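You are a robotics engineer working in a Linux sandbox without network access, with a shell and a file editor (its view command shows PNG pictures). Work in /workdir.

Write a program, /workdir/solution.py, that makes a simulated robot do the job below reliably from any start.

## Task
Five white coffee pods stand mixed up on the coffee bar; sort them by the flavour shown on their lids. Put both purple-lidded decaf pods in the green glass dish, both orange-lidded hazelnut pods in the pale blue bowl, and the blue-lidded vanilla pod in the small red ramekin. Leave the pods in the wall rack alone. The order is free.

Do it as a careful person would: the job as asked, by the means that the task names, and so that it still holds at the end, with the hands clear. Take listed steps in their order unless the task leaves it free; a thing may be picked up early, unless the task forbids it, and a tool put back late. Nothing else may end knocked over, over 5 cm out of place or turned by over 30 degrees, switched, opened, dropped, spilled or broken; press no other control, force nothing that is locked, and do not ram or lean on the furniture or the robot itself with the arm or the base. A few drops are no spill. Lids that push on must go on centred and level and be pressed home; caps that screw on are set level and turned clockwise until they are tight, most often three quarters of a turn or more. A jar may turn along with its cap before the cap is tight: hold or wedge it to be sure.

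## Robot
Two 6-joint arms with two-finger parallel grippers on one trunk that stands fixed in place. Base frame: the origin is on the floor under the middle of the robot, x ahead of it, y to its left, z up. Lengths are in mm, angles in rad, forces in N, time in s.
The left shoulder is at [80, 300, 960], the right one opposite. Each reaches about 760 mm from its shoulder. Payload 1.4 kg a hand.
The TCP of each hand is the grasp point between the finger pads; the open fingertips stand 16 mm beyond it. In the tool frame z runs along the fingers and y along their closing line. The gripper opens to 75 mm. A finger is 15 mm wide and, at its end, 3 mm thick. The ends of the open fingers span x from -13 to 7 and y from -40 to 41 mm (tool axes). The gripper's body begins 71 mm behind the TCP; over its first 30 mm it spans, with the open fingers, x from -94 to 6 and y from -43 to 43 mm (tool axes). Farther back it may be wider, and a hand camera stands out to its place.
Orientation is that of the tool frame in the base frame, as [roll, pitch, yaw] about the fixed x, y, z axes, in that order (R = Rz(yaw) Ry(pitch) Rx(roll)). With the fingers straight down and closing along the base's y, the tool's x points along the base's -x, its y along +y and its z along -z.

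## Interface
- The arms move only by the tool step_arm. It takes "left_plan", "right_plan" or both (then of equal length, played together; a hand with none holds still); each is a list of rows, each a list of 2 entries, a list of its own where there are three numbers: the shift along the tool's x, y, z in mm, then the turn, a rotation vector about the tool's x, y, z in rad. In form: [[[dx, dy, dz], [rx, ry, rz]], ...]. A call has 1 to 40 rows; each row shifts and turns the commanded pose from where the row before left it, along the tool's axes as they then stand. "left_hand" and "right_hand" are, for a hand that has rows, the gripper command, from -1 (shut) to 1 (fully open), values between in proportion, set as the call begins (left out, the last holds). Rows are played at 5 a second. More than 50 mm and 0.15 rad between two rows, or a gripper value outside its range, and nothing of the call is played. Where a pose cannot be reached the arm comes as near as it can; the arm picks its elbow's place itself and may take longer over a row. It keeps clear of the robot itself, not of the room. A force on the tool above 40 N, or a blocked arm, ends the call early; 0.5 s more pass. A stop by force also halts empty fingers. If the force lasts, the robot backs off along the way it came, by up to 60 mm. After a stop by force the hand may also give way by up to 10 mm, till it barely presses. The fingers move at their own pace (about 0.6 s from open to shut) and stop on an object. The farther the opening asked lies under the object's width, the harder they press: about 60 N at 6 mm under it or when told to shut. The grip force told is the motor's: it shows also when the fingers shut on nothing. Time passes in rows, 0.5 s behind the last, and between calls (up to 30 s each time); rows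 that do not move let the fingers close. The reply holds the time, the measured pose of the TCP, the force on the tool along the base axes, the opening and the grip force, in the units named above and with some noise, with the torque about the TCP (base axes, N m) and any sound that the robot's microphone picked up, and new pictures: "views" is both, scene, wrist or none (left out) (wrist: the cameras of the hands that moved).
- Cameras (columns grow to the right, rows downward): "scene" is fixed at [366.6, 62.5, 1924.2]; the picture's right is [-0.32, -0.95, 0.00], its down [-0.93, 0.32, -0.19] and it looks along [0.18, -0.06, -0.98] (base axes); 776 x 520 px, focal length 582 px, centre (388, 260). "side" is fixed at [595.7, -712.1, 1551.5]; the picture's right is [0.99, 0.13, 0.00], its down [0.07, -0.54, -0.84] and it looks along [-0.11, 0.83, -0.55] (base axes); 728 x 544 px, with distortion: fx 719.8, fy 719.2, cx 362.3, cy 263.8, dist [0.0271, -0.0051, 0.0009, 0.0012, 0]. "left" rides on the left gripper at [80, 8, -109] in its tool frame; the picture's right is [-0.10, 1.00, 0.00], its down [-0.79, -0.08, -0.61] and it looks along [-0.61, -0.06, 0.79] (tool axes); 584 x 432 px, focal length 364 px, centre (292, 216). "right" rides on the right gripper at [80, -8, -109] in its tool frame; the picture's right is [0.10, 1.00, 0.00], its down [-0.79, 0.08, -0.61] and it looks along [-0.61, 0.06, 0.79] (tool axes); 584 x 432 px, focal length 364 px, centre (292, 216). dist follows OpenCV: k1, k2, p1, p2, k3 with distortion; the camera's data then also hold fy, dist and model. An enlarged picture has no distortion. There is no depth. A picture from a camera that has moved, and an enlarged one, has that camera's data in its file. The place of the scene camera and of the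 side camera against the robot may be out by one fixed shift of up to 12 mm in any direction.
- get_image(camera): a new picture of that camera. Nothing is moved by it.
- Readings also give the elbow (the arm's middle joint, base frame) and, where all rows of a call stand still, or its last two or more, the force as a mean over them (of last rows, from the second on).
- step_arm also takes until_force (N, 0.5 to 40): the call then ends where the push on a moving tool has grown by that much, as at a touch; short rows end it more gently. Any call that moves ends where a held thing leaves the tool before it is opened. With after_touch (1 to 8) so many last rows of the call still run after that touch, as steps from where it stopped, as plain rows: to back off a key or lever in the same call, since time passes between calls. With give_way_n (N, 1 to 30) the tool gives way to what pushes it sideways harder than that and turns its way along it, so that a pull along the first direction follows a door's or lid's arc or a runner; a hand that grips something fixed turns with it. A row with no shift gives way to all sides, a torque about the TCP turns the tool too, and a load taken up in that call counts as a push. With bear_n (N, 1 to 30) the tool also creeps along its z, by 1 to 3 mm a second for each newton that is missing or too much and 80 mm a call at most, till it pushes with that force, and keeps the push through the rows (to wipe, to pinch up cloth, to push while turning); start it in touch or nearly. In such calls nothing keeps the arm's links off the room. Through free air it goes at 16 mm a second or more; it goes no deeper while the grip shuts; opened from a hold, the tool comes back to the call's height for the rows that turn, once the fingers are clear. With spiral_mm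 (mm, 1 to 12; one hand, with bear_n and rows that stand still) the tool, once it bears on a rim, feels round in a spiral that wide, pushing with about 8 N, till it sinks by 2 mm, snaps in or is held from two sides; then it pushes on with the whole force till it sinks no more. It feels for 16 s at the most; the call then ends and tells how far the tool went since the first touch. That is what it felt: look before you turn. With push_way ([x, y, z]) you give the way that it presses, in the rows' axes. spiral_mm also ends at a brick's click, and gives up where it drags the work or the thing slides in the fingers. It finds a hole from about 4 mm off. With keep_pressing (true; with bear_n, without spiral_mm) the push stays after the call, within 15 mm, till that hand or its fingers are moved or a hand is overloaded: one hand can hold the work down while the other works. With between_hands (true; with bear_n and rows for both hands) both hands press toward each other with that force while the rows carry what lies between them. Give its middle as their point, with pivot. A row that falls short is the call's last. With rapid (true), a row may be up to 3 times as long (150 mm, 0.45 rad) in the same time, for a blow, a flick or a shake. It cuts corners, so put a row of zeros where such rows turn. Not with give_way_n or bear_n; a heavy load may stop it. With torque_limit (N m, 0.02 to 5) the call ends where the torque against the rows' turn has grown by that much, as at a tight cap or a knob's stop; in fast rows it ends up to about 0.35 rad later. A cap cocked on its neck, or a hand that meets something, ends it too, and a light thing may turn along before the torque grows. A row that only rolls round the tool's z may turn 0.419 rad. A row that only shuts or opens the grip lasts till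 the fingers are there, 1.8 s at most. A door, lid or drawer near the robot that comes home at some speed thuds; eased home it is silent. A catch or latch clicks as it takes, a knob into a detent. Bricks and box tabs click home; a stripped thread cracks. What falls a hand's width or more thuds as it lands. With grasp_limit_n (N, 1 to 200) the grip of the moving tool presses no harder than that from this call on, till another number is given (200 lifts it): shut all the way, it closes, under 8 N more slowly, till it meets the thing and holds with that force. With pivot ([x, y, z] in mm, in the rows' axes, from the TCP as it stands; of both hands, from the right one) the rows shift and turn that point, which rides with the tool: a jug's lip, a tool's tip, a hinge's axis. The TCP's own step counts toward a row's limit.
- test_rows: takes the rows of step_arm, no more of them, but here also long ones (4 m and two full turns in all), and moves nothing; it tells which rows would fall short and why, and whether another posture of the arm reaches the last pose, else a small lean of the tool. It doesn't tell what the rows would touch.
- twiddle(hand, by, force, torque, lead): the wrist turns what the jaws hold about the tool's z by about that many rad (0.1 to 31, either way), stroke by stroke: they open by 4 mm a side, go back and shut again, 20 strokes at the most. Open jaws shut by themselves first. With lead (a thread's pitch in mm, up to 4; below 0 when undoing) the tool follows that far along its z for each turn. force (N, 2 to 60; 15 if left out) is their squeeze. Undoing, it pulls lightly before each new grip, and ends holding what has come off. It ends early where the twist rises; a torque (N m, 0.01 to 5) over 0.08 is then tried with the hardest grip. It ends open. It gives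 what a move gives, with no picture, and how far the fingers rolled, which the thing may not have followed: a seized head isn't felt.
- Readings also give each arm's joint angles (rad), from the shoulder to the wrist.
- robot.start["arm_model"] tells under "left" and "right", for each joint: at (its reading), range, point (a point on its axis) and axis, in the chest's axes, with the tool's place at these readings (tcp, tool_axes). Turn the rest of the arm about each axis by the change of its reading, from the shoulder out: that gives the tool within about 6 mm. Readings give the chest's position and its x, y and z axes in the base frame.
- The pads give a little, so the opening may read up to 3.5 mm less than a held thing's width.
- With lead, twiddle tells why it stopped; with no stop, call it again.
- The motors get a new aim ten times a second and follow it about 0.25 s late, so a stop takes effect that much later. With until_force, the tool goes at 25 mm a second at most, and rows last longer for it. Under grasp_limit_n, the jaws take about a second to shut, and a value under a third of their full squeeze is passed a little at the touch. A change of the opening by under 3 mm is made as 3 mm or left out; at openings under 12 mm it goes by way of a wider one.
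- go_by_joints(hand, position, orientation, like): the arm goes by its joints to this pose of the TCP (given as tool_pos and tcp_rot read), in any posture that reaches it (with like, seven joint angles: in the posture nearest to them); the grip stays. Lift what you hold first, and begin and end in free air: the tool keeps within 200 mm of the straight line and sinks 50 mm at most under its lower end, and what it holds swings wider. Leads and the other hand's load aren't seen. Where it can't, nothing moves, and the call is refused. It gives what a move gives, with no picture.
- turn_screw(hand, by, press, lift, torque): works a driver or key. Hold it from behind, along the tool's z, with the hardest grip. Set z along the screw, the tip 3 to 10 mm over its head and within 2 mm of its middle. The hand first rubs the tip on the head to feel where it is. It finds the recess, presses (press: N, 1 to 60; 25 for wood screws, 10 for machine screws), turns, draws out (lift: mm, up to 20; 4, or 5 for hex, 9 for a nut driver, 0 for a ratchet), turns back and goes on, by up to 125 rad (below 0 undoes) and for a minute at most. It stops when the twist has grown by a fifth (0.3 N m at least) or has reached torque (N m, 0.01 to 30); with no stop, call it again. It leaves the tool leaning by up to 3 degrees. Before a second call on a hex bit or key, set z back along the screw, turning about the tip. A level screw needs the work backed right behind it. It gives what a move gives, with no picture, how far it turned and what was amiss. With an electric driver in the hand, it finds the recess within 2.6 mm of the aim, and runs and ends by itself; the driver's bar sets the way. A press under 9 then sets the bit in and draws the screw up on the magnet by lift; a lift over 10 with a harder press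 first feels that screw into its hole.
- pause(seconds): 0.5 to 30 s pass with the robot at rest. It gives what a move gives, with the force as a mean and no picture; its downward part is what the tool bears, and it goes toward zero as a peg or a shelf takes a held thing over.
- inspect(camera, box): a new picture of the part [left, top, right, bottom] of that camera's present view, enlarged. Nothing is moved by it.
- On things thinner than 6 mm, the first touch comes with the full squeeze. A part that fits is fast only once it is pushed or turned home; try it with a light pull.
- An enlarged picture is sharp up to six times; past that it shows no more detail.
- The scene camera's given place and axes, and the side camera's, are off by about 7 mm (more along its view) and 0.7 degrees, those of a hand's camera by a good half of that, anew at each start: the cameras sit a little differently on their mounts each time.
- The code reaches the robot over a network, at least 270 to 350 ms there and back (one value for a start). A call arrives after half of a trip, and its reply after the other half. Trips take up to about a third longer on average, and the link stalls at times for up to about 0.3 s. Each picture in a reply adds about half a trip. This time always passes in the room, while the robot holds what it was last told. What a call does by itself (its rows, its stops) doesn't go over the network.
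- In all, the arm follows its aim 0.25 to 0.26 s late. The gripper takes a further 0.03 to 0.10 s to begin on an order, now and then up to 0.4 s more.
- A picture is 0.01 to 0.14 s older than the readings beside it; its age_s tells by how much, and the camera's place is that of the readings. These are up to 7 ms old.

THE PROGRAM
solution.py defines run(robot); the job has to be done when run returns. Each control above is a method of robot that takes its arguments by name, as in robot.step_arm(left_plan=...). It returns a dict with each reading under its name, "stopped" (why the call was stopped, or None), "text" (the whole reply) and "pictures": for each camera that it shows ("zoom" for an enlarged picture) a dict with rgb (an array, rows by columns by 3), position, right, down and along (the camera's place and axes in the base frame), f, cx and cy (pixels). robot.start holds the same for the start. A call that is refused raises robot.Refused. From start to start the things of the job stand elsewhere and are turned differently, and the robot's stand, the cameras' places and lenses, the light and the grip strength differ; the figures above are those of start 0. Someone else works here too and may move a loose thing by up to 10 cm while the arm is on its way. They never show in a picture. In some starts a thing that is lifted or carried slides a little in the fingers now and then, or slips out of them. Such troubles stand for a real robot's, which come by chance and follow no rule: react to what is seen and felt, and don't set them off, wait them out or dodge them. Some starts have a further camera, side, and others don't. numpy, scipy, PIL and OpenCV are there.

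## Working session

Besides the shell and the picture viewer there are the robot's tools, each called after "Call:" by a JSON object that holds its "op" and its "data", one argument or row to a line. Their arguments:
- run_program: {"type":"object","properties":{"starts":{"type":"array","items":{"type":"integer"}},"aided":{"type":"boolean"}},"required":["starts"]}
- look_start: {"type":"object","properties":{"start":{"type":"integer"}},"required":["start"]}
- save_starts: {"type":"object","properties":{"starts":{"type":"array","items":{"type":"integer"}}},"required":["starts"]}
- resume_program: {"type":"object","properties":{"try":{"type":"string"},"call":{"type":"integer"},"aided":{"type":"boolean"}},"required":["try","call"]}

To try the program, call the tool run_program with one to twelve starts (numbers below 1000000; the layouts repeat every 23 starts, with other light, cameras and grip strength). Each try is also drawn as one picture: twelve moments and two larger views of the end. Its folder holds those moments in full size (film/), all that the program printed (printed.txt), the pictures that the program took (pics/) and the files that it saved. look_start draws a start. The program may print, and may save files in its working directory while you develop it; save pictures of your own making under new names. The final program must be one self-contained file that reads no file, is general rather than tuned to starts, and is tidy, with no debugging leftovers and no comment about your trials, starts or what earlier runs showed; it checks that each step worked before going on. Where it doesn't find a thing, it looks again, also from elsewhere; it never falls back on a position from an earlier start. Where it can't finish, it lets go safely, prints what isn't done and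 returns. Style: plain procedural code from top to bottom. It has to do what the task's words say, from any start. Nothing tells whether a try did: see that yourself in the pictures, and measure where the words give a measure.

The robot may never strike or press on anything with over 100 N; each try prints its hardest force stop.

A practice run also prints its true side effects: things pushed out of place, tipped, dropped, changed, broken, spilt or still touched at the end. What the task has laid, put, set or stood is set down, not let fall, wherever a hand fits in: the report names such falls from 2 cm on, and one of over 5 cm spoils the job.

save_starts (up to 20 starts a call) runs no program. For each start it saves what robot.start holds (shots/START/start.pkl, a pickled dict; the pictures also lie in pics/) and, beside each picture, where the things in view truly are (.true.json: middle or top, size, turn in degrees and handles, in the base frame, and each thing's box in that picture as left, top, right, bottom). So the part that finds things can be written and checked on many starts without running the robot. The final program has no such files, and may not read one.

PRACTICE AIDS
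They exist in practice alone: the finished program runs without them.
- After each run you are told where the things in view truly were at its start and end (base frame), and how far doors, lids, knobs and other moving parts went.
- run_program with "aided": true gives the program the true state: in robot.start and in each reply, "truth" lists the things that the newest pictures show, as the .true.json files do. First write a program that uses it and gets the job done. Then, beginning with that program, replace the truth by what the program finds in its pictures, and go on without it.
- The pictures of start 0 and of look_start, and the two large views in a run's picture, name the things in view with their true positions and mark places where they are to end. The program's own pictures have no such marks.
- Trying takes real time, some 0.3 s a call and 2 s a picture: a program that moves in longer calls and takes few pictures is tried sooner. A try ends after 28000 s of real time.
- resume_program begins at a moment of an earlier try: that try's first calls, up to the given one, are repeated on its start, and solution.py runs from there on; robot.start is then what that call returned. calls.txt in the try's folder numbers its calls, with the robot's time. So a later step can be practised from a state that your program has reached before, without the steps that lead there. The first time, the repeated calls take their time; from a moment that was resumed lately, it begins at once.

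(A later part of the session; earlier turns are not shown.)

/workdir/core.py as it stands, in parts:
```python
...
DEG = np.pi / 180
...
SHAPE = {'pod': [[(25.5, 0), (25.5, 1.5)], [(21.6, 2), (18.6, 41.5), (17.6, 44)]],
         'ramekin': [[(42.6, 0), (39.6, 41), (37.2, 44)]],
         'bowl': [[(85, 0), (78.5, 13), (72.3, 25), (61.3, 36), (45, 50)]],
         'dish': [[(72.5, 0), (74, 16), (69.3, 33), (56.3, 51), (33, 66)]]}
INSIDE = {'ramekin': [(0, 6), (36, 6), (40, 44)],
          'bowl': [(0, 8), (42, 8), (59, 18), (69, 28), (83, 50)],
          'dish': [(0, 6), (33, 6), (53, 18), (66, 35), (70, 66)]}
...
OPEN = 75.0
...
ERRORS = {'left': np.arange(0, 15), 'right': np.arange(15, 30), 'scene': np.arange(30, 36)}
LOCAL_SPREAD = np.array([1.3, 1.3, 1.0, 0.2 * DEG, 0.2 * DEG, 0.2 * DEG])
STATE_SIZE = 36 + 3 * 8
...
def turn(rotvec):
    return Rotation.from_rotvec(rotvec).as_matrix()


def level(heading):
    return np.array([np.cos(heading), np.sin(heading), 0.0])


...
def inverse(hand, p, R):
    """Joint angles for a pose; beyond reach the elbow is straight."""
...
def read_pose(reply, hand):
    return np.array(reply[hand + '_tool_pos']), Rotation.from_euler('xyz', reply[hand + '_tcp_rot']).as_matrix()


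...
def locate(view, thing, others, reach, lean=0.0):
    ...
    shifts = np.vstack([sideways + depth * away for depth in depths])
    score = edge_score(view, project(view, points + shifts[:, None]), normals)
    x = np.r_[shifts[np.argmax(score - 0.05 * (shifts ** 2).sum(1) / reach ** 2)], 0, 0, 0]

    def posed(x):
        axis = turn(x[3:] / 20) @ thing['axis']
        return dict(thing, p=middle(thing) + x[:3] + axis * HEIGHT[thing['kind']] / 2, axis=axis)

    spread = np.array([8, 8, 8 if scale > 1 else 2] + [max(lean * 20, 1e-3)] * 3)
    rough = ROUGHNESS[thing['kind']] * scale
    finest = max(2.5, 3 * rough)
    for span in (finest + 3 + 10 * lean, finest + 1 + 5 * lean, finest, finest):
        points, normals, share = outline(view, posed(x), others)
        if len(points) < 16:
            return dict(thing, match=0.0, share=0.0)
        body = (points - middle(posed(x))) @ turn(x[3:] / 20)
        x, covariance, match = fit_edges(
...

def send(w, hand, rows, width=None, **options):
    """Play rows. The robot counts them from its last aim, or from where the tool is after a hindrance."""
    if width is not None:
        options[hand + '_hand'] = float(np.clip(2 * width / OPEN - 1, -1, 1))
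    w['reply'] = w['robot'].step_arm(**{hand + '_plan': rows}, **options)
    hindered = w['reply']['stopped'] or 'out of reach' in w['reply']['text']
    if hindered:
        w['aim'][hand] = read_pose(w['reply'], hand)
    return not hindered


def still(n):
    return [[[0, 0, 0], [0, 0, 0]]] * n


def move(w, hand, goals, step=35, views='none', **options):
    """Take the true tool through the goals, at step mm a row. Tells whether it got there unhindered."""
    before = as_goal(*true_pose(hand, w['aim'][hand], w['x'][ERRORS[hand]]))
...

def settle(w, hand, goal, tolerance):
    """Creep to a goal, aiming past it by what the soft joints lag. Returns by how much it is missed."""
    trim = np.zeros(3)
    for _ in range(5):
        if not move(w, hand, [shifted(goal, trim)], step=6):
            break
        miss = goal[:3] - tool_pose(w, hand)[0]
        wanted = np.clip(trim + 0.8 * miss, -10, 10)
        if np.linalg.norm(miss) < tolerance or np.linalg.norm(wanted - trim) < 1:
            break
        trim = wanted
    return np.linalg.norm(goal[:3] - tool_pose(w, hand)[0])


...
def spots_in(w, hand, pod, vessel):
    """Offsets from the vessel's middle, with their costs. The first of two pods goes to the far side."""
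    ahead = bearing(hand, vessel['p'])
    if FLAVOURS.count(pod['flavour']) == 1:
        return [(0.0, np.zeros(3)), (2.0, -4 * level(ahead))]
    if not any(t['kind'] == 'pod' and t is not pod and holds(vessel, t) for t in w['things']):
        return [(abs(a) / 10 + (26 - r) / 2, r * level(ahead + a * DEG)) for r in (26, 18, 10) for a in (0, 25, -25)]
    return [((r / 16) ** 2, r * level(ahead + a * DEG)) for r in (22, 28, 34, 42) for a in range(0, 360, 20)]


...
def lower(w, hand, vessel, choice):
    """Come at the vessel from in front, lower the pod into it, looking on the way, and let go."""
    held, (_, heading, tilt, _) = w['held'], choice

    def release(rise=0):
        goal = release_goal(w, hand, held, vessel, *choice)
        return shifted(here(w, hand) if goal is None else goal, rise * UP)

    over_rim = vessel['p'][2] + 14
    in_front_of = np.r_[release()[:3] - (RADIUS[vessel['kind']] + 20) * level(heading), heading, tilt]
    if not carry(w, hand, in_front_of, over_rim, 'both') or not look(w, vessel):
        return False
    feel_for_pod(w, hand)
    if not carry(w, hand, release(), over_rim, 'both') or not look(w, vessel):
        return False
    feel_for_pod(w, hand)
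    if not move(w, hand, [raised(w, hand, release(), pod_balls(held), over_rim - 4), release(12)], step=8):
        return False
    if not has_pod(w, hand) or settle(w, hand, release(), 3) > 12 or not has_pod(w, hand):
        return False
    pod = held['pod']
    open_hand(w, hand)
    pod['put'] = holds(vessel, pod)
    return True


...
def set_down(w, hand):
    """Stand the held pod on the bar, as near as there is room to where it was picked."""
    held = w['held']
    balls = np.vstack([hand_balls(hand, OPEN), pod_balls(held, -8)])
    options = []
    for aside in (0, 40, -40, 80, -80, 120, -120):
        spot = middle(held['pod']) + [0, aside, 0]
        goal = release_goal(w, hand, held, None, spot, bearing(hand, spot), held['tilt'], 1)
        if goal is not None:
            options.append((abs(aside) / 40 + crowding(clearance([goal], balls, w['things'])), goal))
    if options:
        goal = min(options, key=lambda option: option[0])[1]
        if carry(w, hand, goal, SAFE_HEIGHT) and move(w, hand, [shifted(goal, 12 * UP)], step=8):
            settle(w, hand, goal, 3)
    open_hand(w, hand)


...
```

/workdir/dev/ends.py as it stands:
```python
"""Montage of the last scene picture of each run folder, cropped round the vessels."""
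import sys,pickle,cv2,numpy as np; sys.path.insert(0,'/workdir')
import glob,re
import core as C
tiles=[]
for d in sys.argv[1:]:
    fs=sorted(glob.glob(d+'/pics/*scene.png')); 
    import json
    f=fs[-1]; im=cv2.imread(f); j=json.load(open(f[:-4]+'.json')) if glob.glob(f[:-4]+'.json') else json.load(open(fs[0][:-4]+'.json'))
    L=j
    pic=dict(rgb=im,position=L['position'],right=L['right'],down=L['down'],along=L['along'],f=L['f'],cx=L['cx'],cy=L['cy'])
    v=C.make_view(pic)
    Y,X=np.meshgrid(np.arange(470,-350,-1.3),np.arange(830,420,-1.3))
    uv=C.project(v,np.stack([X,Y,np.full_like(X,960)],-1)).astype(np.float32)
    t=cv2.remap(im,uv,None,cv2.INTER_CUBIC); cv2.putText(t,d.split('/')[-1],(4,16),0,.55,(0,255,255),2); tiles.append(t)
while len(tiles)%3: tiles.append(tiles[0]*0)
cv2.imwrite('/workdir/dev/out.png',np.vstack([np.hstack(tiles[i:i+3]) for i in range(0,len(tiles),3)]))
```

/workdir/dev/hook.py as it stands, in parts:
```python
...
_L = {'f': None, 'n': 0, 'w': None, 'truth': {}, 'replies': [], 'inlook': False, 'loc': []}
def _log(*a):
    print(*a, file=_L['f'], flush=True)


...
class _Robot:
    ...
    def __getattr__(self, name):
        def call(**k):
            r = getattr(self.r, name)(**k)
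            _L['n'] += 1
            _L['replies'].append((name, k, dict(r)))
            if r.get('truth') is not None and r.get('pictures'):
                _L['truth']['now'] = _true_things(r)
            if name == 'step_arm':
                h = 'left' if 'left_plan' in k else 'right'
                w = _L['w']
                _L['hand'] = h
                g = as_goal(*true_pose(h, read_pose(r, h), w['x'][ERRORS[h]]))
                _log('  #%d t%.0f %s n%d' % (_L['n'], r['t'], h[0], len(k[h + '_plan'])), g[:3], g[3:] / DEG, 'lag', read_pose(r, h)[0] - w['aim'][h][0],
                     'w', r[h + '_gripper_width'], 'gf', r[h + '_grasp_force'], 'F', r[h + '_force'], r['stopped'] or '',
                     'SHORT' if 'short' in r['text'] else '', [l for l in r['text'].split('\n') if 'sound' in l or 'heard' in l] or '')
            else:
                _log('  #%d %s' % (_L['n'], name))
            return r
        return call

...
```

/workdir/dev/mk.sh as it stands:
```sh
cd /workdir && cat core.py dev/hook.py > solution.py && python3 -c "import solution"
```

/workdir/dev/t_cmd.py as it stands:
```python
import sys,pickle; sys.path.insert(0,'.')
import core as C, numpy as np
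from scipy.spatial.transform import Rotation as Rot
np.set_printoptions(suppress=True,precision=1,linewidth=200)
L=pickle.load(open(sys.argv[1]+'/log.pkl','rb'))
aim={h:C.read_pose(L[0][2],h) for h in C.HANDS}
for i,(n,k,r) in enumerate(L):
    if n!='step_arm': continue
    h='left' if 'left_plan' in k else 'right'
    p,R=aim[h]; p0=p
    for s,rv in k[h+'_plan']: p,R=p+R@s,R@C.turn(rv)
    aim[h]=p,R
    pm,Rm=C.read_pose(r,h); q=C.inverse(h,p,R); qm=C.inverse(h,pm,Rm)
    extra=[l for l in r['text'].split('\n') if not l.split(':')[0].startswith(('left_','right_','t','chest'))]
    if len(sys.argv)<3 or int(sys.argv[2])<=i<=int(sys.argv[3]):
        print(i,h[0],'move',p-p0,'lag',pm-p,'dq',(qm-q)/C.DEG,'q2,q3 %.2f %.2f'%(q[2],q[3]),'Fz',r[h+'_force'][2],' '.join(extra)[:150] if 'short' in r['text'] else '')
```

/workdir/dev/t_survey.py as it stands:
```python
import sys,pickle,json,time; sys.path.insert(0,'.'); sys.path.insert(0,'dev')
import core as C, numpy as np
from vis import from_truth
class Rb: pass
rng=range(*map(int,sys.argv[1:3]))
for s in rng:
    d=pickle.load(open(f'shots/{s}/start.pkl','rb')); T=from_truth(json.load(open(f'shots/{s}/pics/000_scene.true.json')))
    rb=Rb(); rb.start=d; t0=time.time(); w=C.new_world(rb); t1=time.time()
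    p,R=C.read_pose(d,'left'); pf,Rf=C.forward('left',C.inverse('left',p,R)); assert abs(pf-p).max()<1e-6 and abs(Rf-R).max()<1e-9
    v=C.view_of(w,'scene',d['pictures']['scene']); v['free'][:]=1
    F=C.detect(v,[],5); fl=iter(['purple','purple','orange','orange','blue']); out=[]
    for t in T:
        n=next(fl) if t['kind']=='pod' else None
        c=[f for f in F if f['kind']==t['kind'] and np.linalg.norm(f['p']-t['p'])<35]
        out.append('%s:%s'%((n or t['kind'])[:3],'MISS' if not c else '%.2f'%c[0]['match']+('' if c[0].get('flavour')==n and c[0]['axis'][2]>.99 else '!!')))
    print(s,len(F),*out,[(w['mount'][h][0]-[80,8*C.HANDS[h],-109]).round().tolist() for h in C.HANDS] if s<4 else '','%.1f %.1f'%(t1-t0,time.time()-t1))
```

```bash
cd /workdir && python3 dev/ends.py runs/005_start0 runs/006_start0 runs/006_start2; grep -v "^      " runs/006_start0/log.txt | cut -c1-330 | sed -n '166,215p' | grep -v "^feel" | cut -c1-300; grep -n "SHORT" runs/006_*/log.txt | cut -c1-200; python3 -c "
import pickle;L=pickle.load(open('/workdir/runs/006_start0/log.pkl','rb'));print([l for l in L[66][2]['text'].split('\n') if 'short' in l], L[66][2]['left_joint angles'])"; python3 dev/t_cmd.py runs/006_start0 60 68
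```

```text
look True tool moved [ 0.6 -1.3 -0.6] | S:rame0 m0.96 s1.00 d0, S:blue7 m1.00 s1.00 d0, S:dish2 m0.76 s0.49 d1, S:bowl1 m1.00 s1.00 d1, rame0 m0.88 s0.37 d4, dish2 m0.92 s0.24 d3
   target dish2 [ 666.5 -214.   991.1] err[6.5 1.  0.1]
   held [-0.9  0.1  2.5] -> [-0.9  0.2  2.5] lean 7 err[ 0.4 -2.6  2. ]
  #79 t195 r n11 [ 635.  -218.  1000.8] [ 8.2 42.4] lag [-1.4  0.4  3.8] w 49.6 gf 10.2 F [1.7, -0.5, 1.7]   
  #80 t197 r n4 [ 636.1 -218.1  982. ] [ 8.2 41.8] lag [-0.3  0.4 -2.8] w 49.6 gf 10.0 F [7.5, 1.5, 3.2]   
  #81 t199 r n4 [ 635.6 -217.7  982. ] [ 8.1 41.6] lag [-0.8  0.8 -2.7] w 60.6 gf 0.1 F [0.5, -0.4, -0.8]   
== lower True
== place True
  #82 t203 r n17 [ 251.2 -421.3 1084.8] [-30.5  35.2] lag [ 1.2 -1.4 -0.1] w 60.6 gf 0.0 F [0.9, 0.8, -0.2]   
  #83 get_image
SURVEY 8
PLAN 0.4s ('left', 'blue7', array([538.5,  35.5, 968.3]), array([-28.9,  54. ]))
  #84 t209 l n16 [ 477.7   71.  1026.7] [-28.1  54.6] lag [-0.8  2.3  8.4] w 75.1 gf 0.0 F [0.2, 0.7, 2.3]   
look True tool moved [ 1.   1.2 -0.5] | S:rame0 m0.96 s1.00 d0, S:blue7 m1.00 s1.00 d0, S:dish2 m0.77 s1.00 d0, S:bowl1 m1.00 s1.00 d1, rame0 m1.00 s0.86 d2, blue7 m0.99 s1.00 d2, dish2 m0.82 s0.93 d3, bowl1 m0.96 s0.31 d2
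   target blue7 [542.1  33.5 969. ] err[5.1 1.5 0. ]
  #85 t211 l n5 [507.9  54.9 991.1] [-28.2  53.4] lag [-3.5  4.5  0.2] w 75.1 gf 0.0 F [-3.7, 2.0, -0.4]   
look True tool moved [ 0.9  0.5 -0.4] | rame0 m0.90 s0.69 d1, blue7 m1.00 s1.00 d2, dish2 m0.91 s0.85 d5, bowl1 m0.87 s0.24 d0
   target blue7 [542.1  33.6 969.1] err[5.1 1.6 0.1]
  #86 t214 l n8 [531.5  40.8 971.8] [-28.3  53.4] lag [-4.   3.6  0.9] w 75.1 gf 0.0 F [-3.5, 2.8, -0.8]   
look True tool moved [ 0.7  0.4 -0.3] | rame0 m0.85 s0.62 d3, blue7 m0.93 s1.00 d1, dish2 m0.93 s0.75 d2, bowl1 m0.95 s0.14 d1
   target blue7 [542.   33.6 969. ] err[5.  1.6 0. ]
  #87 t216 l n2 [534.8  39.4 969.7] [-28.3  53.3] lag [-3.5  3.8  1.1] w 75.1 gf 0.0 F [-4.2, 3.6, -0.9]   
  #88 t217 l n2 [539.3  34.9 971.3] [-28.4  54. ] lag [-1.9  2.4  3.9] w 75.1 gf 0.1 F [0.7, -0.1, 1.1]   
  #89 t218 l n2 [540.2  34.1 972.5] [-28.4  54.4] lag [-0.4  1.1  7.5] w 75.1 gf 0.1 F [0.9, -0.4, 1.0]   
  #90 t220 l n2 [538.2  35.  966.1] [-28.5  54.1] lag [-0.9  0.7  4.4] w 75.1 gf 0.1 F [-1.2, 1.1, 0.0]   
  #91 t221 l n2 [538.1  35.  966.3] [-28.5  54.1] lag [-1.1  0.2  2.7] w 75.1 gf 0.1 F [0.1, 1.0, 1.0]   
  #92 t225 l n6 [538.2  35.2 966.3] [-28.5  54.1] lag [-1.   0.4  2.7] w 49.0 gf 13.7 F [0.6, 0.5, 0.5]   
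== pick True
  #93 t227 l n8 [ 536.5   36.3 1014.3] [-28.4  53.1] lag [ -1.4   1.  -10.4] w 49.0 gf 14.0 F [-0.3, 1.4, -2.1]   
   held [-4.7 -0.2  1.7] -> [-3.9 -0.4 -0.8] lean 2 err[3.3 1.8 1.9]
plan_place cost 6.9 (array([0., 0., 0.]), 'head -24 tilt 54 gap 5')
  #94 t230 l n9 [ 640.7   33.6 1027.1] [-24.4  54.6] lag [-3.5 -1.   3.3] w 48.4 gf 11.1 F [-8.4, 3.9, -4.4]   
look True tool moved [-1.4 -1.5 -1.5] | S:rame0 m1.00 s0.34 d0, S:dish2 m0.77 s1.00 d0, S:bowl1 m1.00 s0.90 d1, rame0 m0.89 s0.55 d4, dish2 m0.91 s0.48 d6
   target rame0 [705.7   6.  968.8] err[ 5.7  2.  -1.2]
   held [-3.9 -0.4 -0.8] -> [-3.3 -0.5 -0.7] lean 3 err[ 5.3  2.6 -0.2]
  #95 t233 l n7 [ 697.     9.  1035.9] [-24.2  67.7] lag [-3.9  0.4  3.1] w 48.4 gf 11.3 F [-2.4, 1.0, -0.3]   
   MISFIT left
look False tool moved [-0.1 -0.2 -1.8] | S:dish2 m0.78 s1.00 d0, S:bowl1 m1.00 s1.00 d1, rame0 m0.95 s0.37 d8, dish2 m0.56 s0.16 d5
   target rame0 [715.8   0.3 968.9] err[15.8 -3.7 -1.1]
== lower False
  #96 t237 l n13 [ 541.1   35.9 1056.3] [-28.4  54.1] lag [ 2.9  0.8 -1.4] w 48.4 gf 10.7 F [7.2, -3.6, 3.4]   
  #97 get_image
SURVEY 7
plan_place cost 7.0 (array([0., 0., 0.]), 'head -25 tilt 54 gap 5')
  #98 t244 l n9 [ 641.9   33.6 1031.1] [-24.5  54.4] lag [-2.2 -0.4  6.5] w 48.4 gf 10.4 F [-12.3, 4.9, -4.9]   
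look True tool moved [-1.3 -1.  -1.5] | S:dish2 m0.79 s1.00 d0, S:bowl1 m1.00 s0.87 d1, S:rame0 m1.00 s0.32 d0, dish2 m0.81 s0.47 d5, rame0 m0.86 s0.64 d4
   target rame0 [706.1   5.9 969.2] err[ 6.1  1.9 -0.8]
runs/006_start0/log.txt:117:  #46 t112 l n4 [756.2 202.2 986.4] [-8.  65.2] lag [ 7.6 -2.  18.7] w 60.0 gf 0.0 F [-0.8, 0.6, -0.1]  SHORT 
runs/006_start0/log.txt:167:  #66 t158 l n4 [700.7 208.2 976.9] [-8.  52.8] lag [ 4.2 -4.  10.9] w 59.2 gf 0.1 F [-4.9, 1.3, -1.6]  SHORT 
["left hand out of reach, approached as far as the arm can: row 1 (row 1: the arm can't take that pose from this posture; short by 0.0 mm and 0.087 rad)"] [0.155, 0.836, 0.0, 0.88, 0.436, 1.581, -0.01]
60 l move [103.1 -13.2   2.9] lag [-6.  -1.5 -0.3] dq [ -0.2  -8.7  18.  -12.4   0.1  -0.2] q2,q3 0.28 0.99 Fz -3.0 
61 l move [ -1.    1.1 -48.7] lag [ 2.2 -2.3 14.2] dq [ -0.1  -9.   17.2 -13.9   0.1  -0.3] q2,q3 0.24 1.05 Fz 0.1 
62 l move [ -0.6  -0.1 -12. ] lag [ 7.6 -3.5 19.3] dq [ -0.2  -6.1  11.2 -11.7   0.   -0.3] q2,q3 0.38 0.96 Fz 3.4 
63 l move [ 0.2  1.1 -3. ] lag [ 8.5 -4.2 21.7] dq [ -0.3  -6.   10.7 -11.8  -0.2  -0.5] q2,q3 0.40 0.94 Fz 4.5 
64 l move [-0.8  0.7 -2.4] lag [11.1 -5.  23.3] dq [ -0.3  -5.6   9.9 -12.1  -0.2  -0.5] q2,q3 0.44 0.92 Fz 4.7 
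65 l move [-2.3  0.7 -1.7] lag [12.9 -5.5 24.5] dq [ -0.3  -4.9   8.6 -11.9  -0.2  -0.5] q2,q3 0.48 0.89 Fz 4.5 
66 l move [0. 0. 0.] lag [13.1 -6.2 25.8] dq [ -0.4  -5.2   9.  -12.3  -0.3  -0.5] q2,q3 0.48 0.89 Fz -1.6 left hand out of reach, approached as far as the arm can: row 1 (row 1: the arm can't take that pose from this posture; short by 0.0 mm and 0.087 rad)
67 l move [-433.   214.3  170.1] lag [-17.3   1.8 -70.6] dq [  9.4 -16.1  28.7 -18.9   9.9   4.6] q2,q3 1.25 1.65 Fz 1.2 
```

View /workdir/dev/out.png

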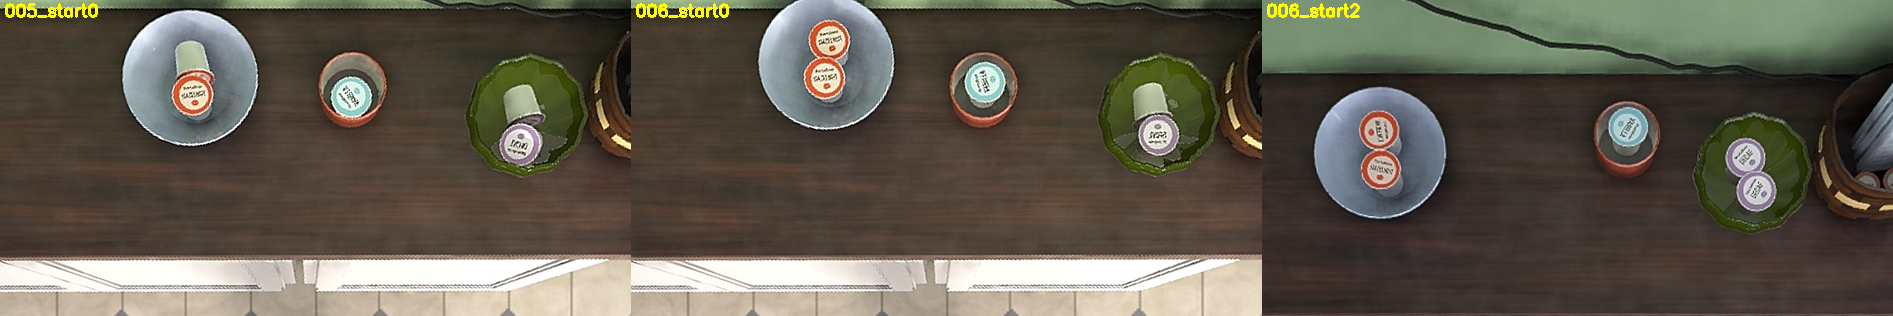

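```bash
cd /workdir && cat > dev/t_reb.py <<'EOF'
import sys,pickle; sys.path.insert(0,'.')
import core as C, numpy as np
from scipy.spatial.transform import Rotation as Rot
from scipy.optimize import least_squares
np.set_printoptions(suppress=True,precision=1,linewidth=200)
for d in sys.argv[1:]:
  L=pickle.load(open(d+'/log.pkl','rb'))
  for h in C.HANDS:
    calls=[(i,k,r) for i,(n,k,r) in enumerate(L) if n=='step_arm' and h+'_plan' in k]
    def play(pose,k):
        p,R=pose
        for s,rv in k[h+'_plan']: p,R=p+R@s,R@C.turn(rv)
        return p,R
    aim=C.read_pose(L[0][2],h)
    for j,(i,k,r) in enumerate(calls):
        aim=play(aim,k)
        if 'out of reach' in r['text'] or r['stopped']:
            nxt=[]
            for c in calls[j+1:j+13]:
                if 'out of reach' in c[2]['text'] or c[2]['stopped']: break
                nxt.append(c)
            if not nxt: continue
            def f(x):
                pose=aim[0]+x[:3],C.turn(x[3:]*C.DEG)@aim[1]; out=[]
                for _,kk,rr in nxt:
                    pose=play(pose,kk); pm,Rm=C.read_pose(rr,h); out+= [*(pm-pose[0])/3,*Rot.from_matrix(Rm@pose[1].T).as_rotvec()/C.DEG/0.5]
                return out
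            s=least_squares(f,np.zeros(6)); pm,Rm=C.read_pose(r,h)
            print(d,h,i,len(k[h+'_plan']),'new-old aim',s.x,'| measured-old aim',pm-aim[0],Rot.from_matrix(Rm@aim[1].T).as_rotvec()/C.DEG,'n',len(nxt),'q',np.round(C.inverse(h,*aim),2).tolist(),r['stopped'],[l[52:] for l in r['text'].split('\n') if 'short' in l])
            aim=aim[0]+s.x[:3],C.turn(s.x[3:]*C.DEG)@aim[1]
EOF
python3 dev/t_reb.py runs/005_start0 runs/006_start0 runs/006_start2; grep -v "^      " runs/006_start0/log.txt | cut -c1-170 | sed -n '100,120p' | grep -v "^feel"; sed -n 44,48p runs/006_start0/calls.txt | cut -c1-300
```

```text
runs/005_start0 left 52 4 new-old aim [-0.3  1.7  3.3 -0.9 -5.3  0.3] | measured-old aim [ 8.1 -1.4 35.2] [-1.  -5.7  0.2] n 12 q [-0.16, 1.01, 0.52, 0.44, -0.02, 0.02] None [' can: row 1 (row 1: the arm is stretched; short by 0.0 mm and 0.087 rad)']
runs/006_start0 left 46 4 new-old aim [-1.7  1.2  0.7 -0.6 -3.   0.3] | measured-old aim [ 7.6 -2.  18.7] [-0.7 -3.6  0.1] n 12 q [-0.15, 0.96, 0.55, 0.49, -0.01, 0.02] None [' can: row 1 (row 1: the arm is stretched; short by 0.0 mm and 0.052 rad)']
runs/006_start0 left 66 4 new-old aim [-0.4  0.1 -0.6 -0.8 -4.8 -0.1] | measured-old aim [13.8 -6.9 28.2] [-0.8 -5.3 -0.2] n 12 q [-0.15, 0.84, 0.68, 0.73, -0.01, 0.01] None [" can: row 1 (row 1: the arm can't take that pose from this posture; short by 0.0 mm and 0.087 rad)"]
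  #49 t122 l n14 [ 482.   148.6 1016.8] [-19.1  41.1] lag [-10.9   4.  -15.9] w 74.8 gf 0.1 F [-4.2, 2.3, -1.4]   
look True tool moved [0.6 0.5 0.1] | S:rame0 m0.92 s1.00 d0, S:blue7 m1.00 s1.00 d0, S:dish2 m0.78 s1.00 d0, S:oran5 m1.00 s0.67 d0, S:purp4 m1.00 s1.00 d1, S:bowl1 m1.00
   target oran5 [550.8 123.7 969. ] err[ 4.8  1.7 -0. ]
  #50 t125 l n5 [510.6 138.1 981.4] [-19.2  41. ] lag [-11.9   4.2 -16.4] w 74.8 gf 0.1 F [-3.7, 2.2, -1.0]   
look True tool moved [ 0.3 -0.1 -0.2] | rame0 m0.97 s0.56 d3, blue7 m0.90 s0.78 d1, dish2 m0.71 s0.43 d2, oran5 m0.98 s1.00 d1, purp4 m1.00 s0.96 d1, bowl1 m0.86 s0.68 d2
   target oran5 [550.8 123.6 969. ] err[ 4.8  1.6 -0. ]
  #51 t128 l n8 [531.9 130.  955.9] [-19.2  41. ] lag [-11.9   3.8 -16.6] w 74.8 gf 0.0 F [-4.9, 2.1, -0.9]   
look True tool moved [ 0.3 -0.   0.2] | rame0 m1.00 s0.46 d5, blue7 m0.97 s0.70 d1, dish2 m0.89 s0.18 d1, oran5 m0.95 s1.00 d1, purp4 m0.98 s0.62 d2, bowl1 m0.88 s0.51 d1
   target oran5 [550.8 123.7 968.9] err[ 4.8  1.7 -0.1]
  #52 t129 l n2 [534.4 128.8 953. ] [-19.3  41. ] lag [-12.    3.5 -16.4] w 74.8 gf 0.0 F [-2.0, 1.4, 1.6]   
  #53 t131 l n4 [547.9 124.4 966.3] [-19.2  42. ] lag [ -8.5   2.1 -12.9] w 74.8 gf 0.2 F [-4.6, 1.9, -1.9]   
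  #54 t132 l n2 [547.9 124.3 966.4] [-19.2  42. ] lag [ -7.6   1.4 -12.8] w 74.8 gf 0.1 F [-0.8, 2.1, -1.0]   
  #55 t133 l n2 [548.  124.6 966.5] [-19.2  42. ] lag [ -6.7   1.1 -12.7] w 74.8 gf 0.0 F [0.7, -0.3, 0.1]   
  #56 t135 l n2 [547.9 124.6 966.5] [-19.2  42. ] lag [ -5.8   0.8 -12.7] w 74.8 gf 0.0 F [0.8, 0.2, 0.1]   
  #57 t138 l n6 [545.4 124.6 962.9] [-19.6  41.5] lag [ -8.2   0.7 -16.4] w 48.1 gf 14.9 F [0.6, -0.3, 2.0]   
== pick True
  #58 t141 l n6 [537.3 126.3 994. ] [-19.7  40. ] lag [ -7.5   1.4 -27.4] w 48.1 gf 15.0 F [0.8, 0.2, -2.0]   
   held [-8.  -0.1 -1. ] -> [-7.7 -0.1 -0.5] lean 1 err[5.7 1.1 0.4]
plan_place cost 3.5 (array([-27.7,   3.9,   0. ]), 'head -8 tilt 42 gap 1')
  #59 t144 l n10 [ 583.   224.3 1012.5] [-8.3 41.6] lag [-10.5   0.1 -15.9] w 48.1 gf 15.7 F [-5.1, 1.1, -2.7]   
44 108.7 s step_arm
45 109.9 s step_arm
46 111.6 s step_arm
47 116.7 s step_arm
48 117.0 s get_image
```

```bash
cd /workdir
cat > dev/ed.py <<'EOF'
class Ed:
    def __init__(s,f='/workdir/core.py'): s.f=f; s.t=open(f).read()
    def rep(s,old,new):
        assert s.t.count(old)==1,(s.t.count(old),old); s.t=s.t.replace(old,new)
    def between(s,a,b,new):
        i=s.t.index(a); j=s.t.index(b,i); s.t=s.t[:i]+new+s.t[j:]
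    def save(s): open(s.f,'w').write(s.t)
EOF
python3 - <<'EOF'
import sys; sys.path.insert(0,'dev')
from ed import Ed
e=Ed()
e.rep("""{'ramekin': [(0, 6), (36, 6), (40, 44)],
          'bowl': [(0, 8), (42, 8), (59, 18), (69, 28), (83, 50)],""","""{'ramekin': [(0, 5), (36, 5), (40, 44)],
          'bowl': [(0, 13), (44, 13), (59, 20), (69, 29), (83, 50)],""")
e.rep("spread = np.array([8, 8, 8 if scale > 1 else 2] +","spread = np.array([8, 8, 8] +")
e.rep("LOCAL_SPREAD = np.array([1.3, 1.3, 1.0, 0.2 * DEG, 0.2 * DEG, 0.2 * DEG])","LOCAL_SPREAD = np.array([2, 2, 2, 0.3 * DEG, 0.3 * DEG, 0.3 * DEG])")
e.between("def send(","def still(",'''def send(w, hand, rows, width=None, **options):
    """Play rows, which the robot counts from its last aim. A hindrance changes that aim, so it is set anew."""
    if width is not None:
        options[hand + '_hand'] = float(np.clip(2 * width / OPEN - 1, -1, 1))
    w['reply'] = reply = w['robot'].step_arm(**{hand + '_plan': rows}, **options)
    if not reply['stopped'] and 'out of reach' not in reply['text']:
        return True
    w['aim'][hand] = read_pose(reply, hand)
    try:
        w['reply'] = w['robot'].go_by_joints(hand=hand, position=reply[hand + '_tool_pos'],
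                                             orientation=reply[hand + '_tcp_rot'], like=reply[hand + '_joint angles'])
    except w['robot'].Refused:
        pass
    return False


''')
e.rep("def settle(w, hand, goal, tolerance):","def settle(w, hand, goal, tolerance, press=10):")
e.rep('''aiming past it by what the soft joints lag. Returns by how much it is missed."""''','''aiming past it by what the soft joints lag, downward by press at most. Returns the miss."""''')
e.rep("wanted = np.clip(trim + 0.8 * miss, -10, 10)","wanted = np.clip(trim + 0.8 * miss, [-10, -10, -press], 10)")
e.rep("settle(w, hand, release(), 3) > 12","settle(w, hand, release(), 3, 2) > 13")
e.rep("settle(w, hand, goal, 3)\n","settle(w, hand, goal, 3, 2)\n")
e.rep('''        return [(abs(a) / 10 + (26 - r) / 2, r * level(ahead + a * DEG)) for r in (26, 18, 10) for a in (0, 25, -25)]''',
'''        flat = INSIDE[vessel['kind']][1][0] - SHAPE['pod'][-1][-1][0]
        return [(abs(a) / 10 + less / 2, (flat - less) * level(ahead + a * DEG)) for less in (1, 8, 15) for a in (0, 25, -25)]''')
e.save()
e=Ed('dev/hook.py')
e.rep("""                _log('  #%d %s' % (_L['n'], name))""","""                _log('  #%d %s' % (_L['n'], name))
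                if name == 'go_by_joints':
                    print('resync at', _L['n'])""")
e.save()
EOF
sh dev/mk.sh; python3 dev/t_survey.py 0 6
cat > solution.py <<'EOF'
import numpy as np
from scipy.spatial.transform import Rotation as Rot
np.set_printoptions(suppress=True,precision=1)
def pose(r,h): return np.array(r[h+'_tool_pos']), Rot.from_euler('xyz',r[h+'_tcp_rot']).as_matrix()
def run(robot):
    h='left'
    r=robot.step_arm(left_plan=[[[0,0,-25],[0,0,0]]]*5)
    r=robot.step_arm(left_plan=[[[10,0,-10],[0,0.1,0]]]*4); p0,R0=pose(r,h); print(p0,r['t'])
    for k in range(3):
        q=robot.go_by_joints(hand=h,position=r[h+'_tool_pos'],orientation=r[h+'_tcp_rot'],like=r[h+'_joint angles'])
        print('gbj',pose(q,h)[0]-p0,q['t'],q['stopped'],q['pictures'].keys())
        q=robot.step_arm(left_plan=[[[0,0,0],[0,0,0]]]*2); print('still',pose(q,h)[0]-p0)
        for s in (1,-1):
            robot.step_arm(left_plan=[[[0,0,-10*s],[0,0,0]]]*3); q=robot.step_arm(left_plan=[[[0,0,10*s],[0,0,0]]]*3); print('back',pose(q,h)[0]-p0)
        robot.step_arm(left_plan=[[[10,10,-10],[0.05,0,0]]]*(k+1))
EOF
```

```text
0 8 pur:1.00 dis:0.86 pur:1.00 ora:1.00 bow:1.00 ora:1.00 blu:1.00 ram:0.92 [[2.0, 0.0, -2.0], [-7.0, 5.0, 3.0]] 0.3 0.8
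1 8 pur:1.00 dis:0.77 pur:0.97 ora:1.00 bow:1.00 ora:1.00 blu:1.00 ram:1.00 [[1.0, -1.0, -1.0], [3.0, 2.0, -2.0]] 0.2 0.8
2 8 pur:1.00 dis:0.55 pur:1.00 ora:1.00 bow:1.00 ora:0.87 blu:1.00 ram:0.82 [[1.0, -1.0, -4.0], [-5.0, 4.0, 2.0]] 0.1 0.8
3 8 pur:1.00 dis:0.55 pur:1.00 ora:1.00 bow:1.00 ora:1.00 blu:1.00 ram:0.66 [[-3.0, -3.0, 3.0], [3.0, -0.0, 1.0]] 0.1 0.7
4 8 pur:0.95 dis:0.76 pur:1.00 ora:1.00 bow:1.00 ora:1.00 blu:1.00 ram:0.92  0.2 0.7
5 8 pur:0.80 dis:0.76 pur:0.95 ora:1.00 bow:1.00 ora:0.81 blu:1.00 ram:0.88  0.2 0.7
```

Call:
{"op": "run_program", "data": {
  "starts": [0],
  "aided": true
}}

```text
start 0: the program ran to its end; ended at 31 s after 23 calls; force stops 0; side effects: none; picture: runs/007_start0/film.png
truly, at the start (base frame, mm): coffee pod middle [554.0, -59.0, 947.0], turned 108.0 degrees; candy dish middle [660.0, -215.0, 958.0], turned -90.0 degrees; coffee pod middle [540.0, -140.0, 947.0], turned -90.0 degrees; coffee pod middle [546.0, 122.0, 947.0], turned -97.0 degrees; cereal bowl middle [729.0, 202.0, 950.0], turned 125.0 degrees; coffee pod middle [564.0, 270.0, 947.0], turned -65.0 degrees; coffee pod middle [537.0, 32.0, 947.0], turned 14.0 degrees; ramekin middle [700.0, 4.0, 948.0], turned -93.0 degrees; creamer cup middle [653.0, -369.0, 945.0], turned -90.0 degrees; creamer cup middle [659.0, -409.0, 945.0], turned -50.0 degrees; creamer cup middle [664.0, -447.0, 945.0], turned -10.0 degrees; sachet basket middle [690.0, -400.0, 1040.0], turned -82.0 degrees; sweetener pack middle [692.0, -400.0, 998.0], turned -82.0 degrees; sweetener pack middle [709.0, -400.0, 1002.0], turned -82.0 degrees; sweetener pack middle [725.0, -400.0, 1006.0], turned -82.0 degrees; tall mug middle [614.0, -570.0, 1024.0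], turned -94.0 degrees
truly, at the end (base frame, mm): coffee pod middle [554.0, -59.0, 947.0], turned 108.0 degrees; candy dish middle [660.0, -215.0, 958.0], turned -90.0 degrees; coffee pod middle [540.0, -140.0, 947.0], turned -90.0 degrees; coffee pod middle [546.0, 122.0, 947.0], turned -97.0 degrees; cereal bowl middle [729.0, 202.0, 950.0], turned 125.0 degrees; coffee pod middle [564.0, 270.0, 947.0], turned -65.0 degrees; coffee pod middle [537.0, 32.0, 947.0], turned 14.0 degrees; ramekin middle [700.0, 4.0, 948.0], turned -93.0 degrees; creamer cup middle [653.0, -369.0, 945.0], turned -90.0 degrees; creamer cup middle [659.0, -409.0, 945.0], turned -50.0 degrees; creamer cup middle [664.0, -447.0, 945.0], turned -10.0 degrees; sachet basket middle [690.0, -400.0, 1040.0], turned -82.0 degrees; sweetener pack middle [692.0, -400.0, 998.0], turned -82.0 degrees; sweetener pack middle [709.0, -400.0, 1002.0], turned -82.0 degrees; sweetener pack middle [725.0, -400.0, 1006.0], turned -82.0 degrees; tall mug middle [614.0, -570.0, 1024.0], turned -94.0 degrees
[ 403.7  302.1 1011.2] 2.8
gbj [ 2.3  0.5 -0.6] 3.8 None dict_keys([])
still [ 2.2  0.6 -0.6]
back [  0.8   1.2 -23.6]
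back [  0.3   0.1 -25.6]
gbj [-1.1  1.   2.2] 13.0 None dict_keys([])
still [-1.   0.9  2.3]
back [  0.6   0.7 -22.9]
back [ -0.7   0.7 -26.6]
gbj [-0.3  0.8  1.4] 22.2 None dict_keys([])
still [-0.3  0.6  1.4]
back [  0.7   0.5 -23.2]
back [  0.3   0.  -25.2]
```

```bash
cd /workdir && sed -i 's/r=robot.step_arm(left_plan=\[\[\[0,0,-25\],\[0,0,0\]\]\]\*5)/r=robot.step_arm(left_plan=[[[0,0,-20],[0,0,0]]]*4)/; s/\[\[\[10,0,-10\],\[0,0.1,0\]\]\]\*4)/[[[0,0,-12],[0,0.14,0]]]*5)/; s/print(p0,r\[.t.\])/print(p0,r["t"],"short" in r["text"])/' solution.py && sed -i "s/print('back',pose(q,h)\[0\]-p0)/print('back',pose(q,h)[0]-p0,'short' in q['text'])/" solution.py && sed -n 5,10p solution.py
```

```text
def run(robot):
    h='left'
    r=robot.step_arm(left_plan=[[[0,0,-20],[0,0,0]]]*4)
    r=robot.step_arm(left_plan=[[[0,0,-12],[0,0.14,0]]]*5); p0,R0=pose(r,h); print(p0,r["t"],"short" in r["text"])
    for k in range(3):
        q=robot.go_by_joints(hand=h,position=r[h+'_tool_pos'],orientation=r[h+'_tcp_rot'],like=r[h+'_joint angles'])
```

Call:
{"op": "run_program", "data": {
  "starts": [0],
  "aided": true
}}

```text
start 0: the program ran to its end; ended at 31 s after 23 calls; force stops 0; side effects: none; picture: runs/008_start0/film.png
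truly, at the start (base frame, mm): coffee pod middle [554.0, -59.0, 947.0], turned 108.0 degrees; candy dish middle [660.0, -215.0, 958.0], turned -90.0 degrees; coffee pod middle [540.0, -140.0, 947.0], turned -90.0 degrees; coffee pod middle [546.0, 122.0, 947.0], turned -97.0 degrees; cereal bowl middle [729.0, 202.0, 950.0], turned 125.0 degrees; coffee pod middle [564.0, 270.0, 947.0], turned -65.0 degrees; coffee pod middle [537.0, 32.0, 947.0], turned 14.0 degrees; ramekin middle [700.0, 4.0, 948.0], turned -93.0 degrees; creamer cup middle [653.0, -369.0, 945.0], turned -90.0 degrees; creamer cup middle [659.0, -409.0, 945.0], turned -50.0 degrees; creamer cup middle [664.0, -447.0, 945.0], turned -10.0 degrees; sachet basket middle [690.0, -400.0, 1040.0], turned -82.0 degrees; sweetener pack middle [692.0, -400.0, 998.0], turned -82.0 degrees; sweetener pack middle [709.0, -400.0, 1002.0], turned -82.0 degrees; sweetener pack middle [725.0, -400.0, 1006.0], turned -82.0 degrees; tall mug middle [614.0, -570.0, 1024.0], turned -94.0 degrees
truly, at the end (base frame, mm): coffee pod middle [554.0, -59.0, 947.0], turned 108.0 degrees; candy dish middle [660.0, -215.0, 958.0], turned -90.0 degrees; coffee pod middle [540.0, -140.0, 947.0], turned -90.0 degrees; coffee pod middle [546.0, 122.0, 947.0], turned -97.0 degrees; cereal bowl middle [729.0, 202.0, 950.0], turned 125.0 degrees; coffee pod middle [564.0, 270.0, 947.0], turned -65.0 degrees; coffee pod middle [537.0, 32.0, 947.0], turned 14.0 degrees; ramekin middle [700.0, 4.0, 948.0], turned -93.0 degrees; creamer cup middle [653.0, -369.0, 945.0], turned -90.0 degrees; creamer cup middle [659.0, -409.0, 945.0], turned -50.0 degrees; creamer cup middle [664.0, -447.0, 945.0], turned -10.0 degrees; sachet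 basket middle [690.0, -400.0, 1040.0], turned -82.0 degrees; sweetener pack middle [692.0, -400.0, 998.0], turned -82.0 degrees; sweetener pack middle [709.0, -400.0, 1002.0], turned -82.0 degrees; sweetener pack middle [725.0, -400.0, 1006.0], turned -82.0 degrees; tall mug middle [614.0, -570.0, 1024.0], turned -94.0 degrees
[404.8 302.  975. ] 2.8 True
gbj [ 1.9  0.1 -1.7] 3.9 None dict_keys([])
still [ 1.8  0.1 -1.7]
back [ -2.1   0.5 -22.6] False
back [ -1.9   0.3 -24.6] False
gbj [-0.4  0.4  1.4] 13.0 None dict_keys([])
still [-0.7  0.5  1.5]
back [ -2.1   0.3 -22.3] False
back [ -3.2   0.6 -24.5] False
gbj [-0.6  0.4  1.4] 22.2 None dict_keys([])
still [-0.5  0.3  1.5]
back [ -1.5  -0.4 -21.6] False
back [ -2.6  -0.5 -23.9] False
```

```bash
cd /workdir && sed -i 's/\[0,0.14,0\]/[0,-0.14,0]/' solution.py && sed -n 8p solution.py
```

```text
    r=robot.step_arm(left_plan=[[[0,0,-12],[0,-0.14,0]]]*5); p0,R0=pose(r,h); print(p0,r["t"],"short" in r["text"])
```

Call:
{"op": "run_program", "data": {
  "starts": [0],
  "aided": true
}}

```text
start 0: the program ran to its end; ended at 32 s after 23 calls; force stops 0; side effects: none; picture: runs/009_start0/film.png
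truly, at the start (base frame, mm): coffee pod middle [554.0, -59.0, 947.0], turned 108.0 degrees; candy dish middle [660.0, -215.0, 958.0], turned -90.0 degrees; coffee pod middle [540.0, -140.0, 947.0], turned -90.0 degrees; coffee pod middle [546.0, 122.0, 947.0], turned -97.0 degrees; cereal bowl middle [729.0, 202.0, 950.0], turned 125.0 degrees; coffee pod middle [564.0, 270.0, 947.0], turned -65.0 degrees; coffee pod middle [537.0, 32.0, 947.0], turned 14.0 degrees; ramekin middle [700.0, 4.0, 948.0], turned -93.0 degrees; creamer cup middle [653.0, -369.0, 945.0], turned -90.0 degrees; creamer cup middle [659.0, -409.0, 945.0], turned -50.0 degrees; creamer cup middle [664.0, -447.0, 945.0], turned -10.0 degrees; sachet basket middle [690.0, -400.0, 1040.0], turned -82.0 degrees; sweetener pack middle [692.0, -400.0, 998.0], turned -82.0 degrees; sweetener pack middle [709.0, -400.0, 1002.0], turned -82.0 degrees; sweetener pack middle [725.0, -400.0, 1006.0], turned -82.0 degrees; tall mug middle [614.0, -570.0, 1024.0], turned -94.0 degrees
truly, at the end (base frame, mm): coffee pod middle [554.0, -59.0, 947.0], turned 108.0 degrees; candy dish middle [660.0, -215.0, 958.0], turned -90.0 degrees; coffee pod middle [540.0, -140.0, 947.0], turned -90.0 degrees; coffee pod middle [546.0, 122.0, 947.0], turned -97.0 degrees; cereal bowl middle [729.0, 202.0, 950.0], turned 125.0 degrees; coffee pod middle [564.0, 270.0, 947.0], turned -65.0 degrees; coffee pod middle [537.0, 32.0, 947.0], turned 14.0 degrees; ramekin middle [700.0, 4.0, 948.0], turned -93.0 degrees; creamer cup middle [653.0, -369.0, 945.0], turned -90.0 degrees; creamer cup middle [659.0, -409.0, 945.0], turned -50.0 degrees; creamer cup middle [664.0, -447.0, 945.0], turned -10.0 degrees; sachet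 basket middle [690.0, -400.0, 1040.0], turned -82.0 degrees; sweetener pack middle [692.0, -400.0, 998.0], turned -82.0 degrees; sweetener pack middle [709.0, -400.0, 1002.0], turned -82.0 degrees; sweetener pack middle [725.0, -400.0, 1006.0], turned -82.0 degrees; tall mug middle [614.0, -570.0, 1024.0], turned -94.0 degrees
[ 381.3  301.7 1020.1] 3.6 False
gbj [ 0.  -0.2 -0.3] 4.7 None dict_keys([])
still [ 0.  -0.2 -0.3]
back [-0.7 -0.1  4. ] False
back [ 0.3  0.1 -5.2] False
gbj [-4.1  0.4 -3.2] 13.9 None dict_keys([])
still [-4.1  0.3 -3.1]
back [-1.3  0.8  4. ] False
back [-0.7  0.1 -5.8] False
gbj [-3.4  1.  -2.7] 23.4 None dict_keys([])
still [-2.2  1.  -1.3]
back [-1.4  0.2  3.3] False
back [ 0.   0.  -5.5] False
```

```bash
cd /workdir && sh dev/mk.sh && cat > dev/rep.py <<'EOF'
"""Compact report of run folders."""
import sys,re
for d in sys.argv[1:]:
    L=open(d+'/log.txt').read().split('\n'); out=[]; last=''
    for i,l in enumerate(L):
        if l.startswith('  #'): last=l
        n=last.split()[0] if last else ''
        if l.startswith('PLAN'):
            m=re.search(r"'(\w+)', '(\w+)'.*array\(\[(.*)\]\)\)",l)
            out.append('\n   '+('%s %s(%s)'%(m[1][0],m[2],' '.join(x.strip().split('.')[0] for x in m[3].split(','))) if m else 'end'))
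        elif l.startswith('plan_place'):
            m=re.search(r"cost (\S+).*gap (\d+)",l); out.append('c%s/g%s'%(m[1],m[2]) if m else 'NOPLACE')
        elif 'MISFIT' in l: out.append('MISFIT'+n)
        elif l.startswith('look False'): out.append('LOOK'+n)
        elif l.startswith('feel False'): out.append('feel'+n)
        elif l.startswith('==') and 'True' not in l: out.append(l[3:].replace(' False','!')+n)
        elif l.startswith('== lower True'):
            m=re.search(r'\] \[\s*\S+\s+(\S+?)\s*\] lag \[(.*?)\]',last); out.append('rel tilt %s lag %s'%(m[1],m[2].split()[-1]) if m else 'rel')
        elif 'SHORT' in l: out.append('SHORT'+n)
        elif l.startswith('SURVEY') and l.split()[1]!='8': out.append('S'+l.split()[1]+n)
        elif l.startswith('      ') and 'lean' in l:
            m=re.search(r'(\w+) \[.*lean (\d+)',l)
            if m and int(m[2])>25: out.append('%s@%s'%(m[1],m[2]))
        elif l.startswith('over_bar'): out.append('ob')
        elif 'Traceback' in l: out.append('CRASH')
    print(d,' '.join(out))
EOF
```

```text
(no output)
```

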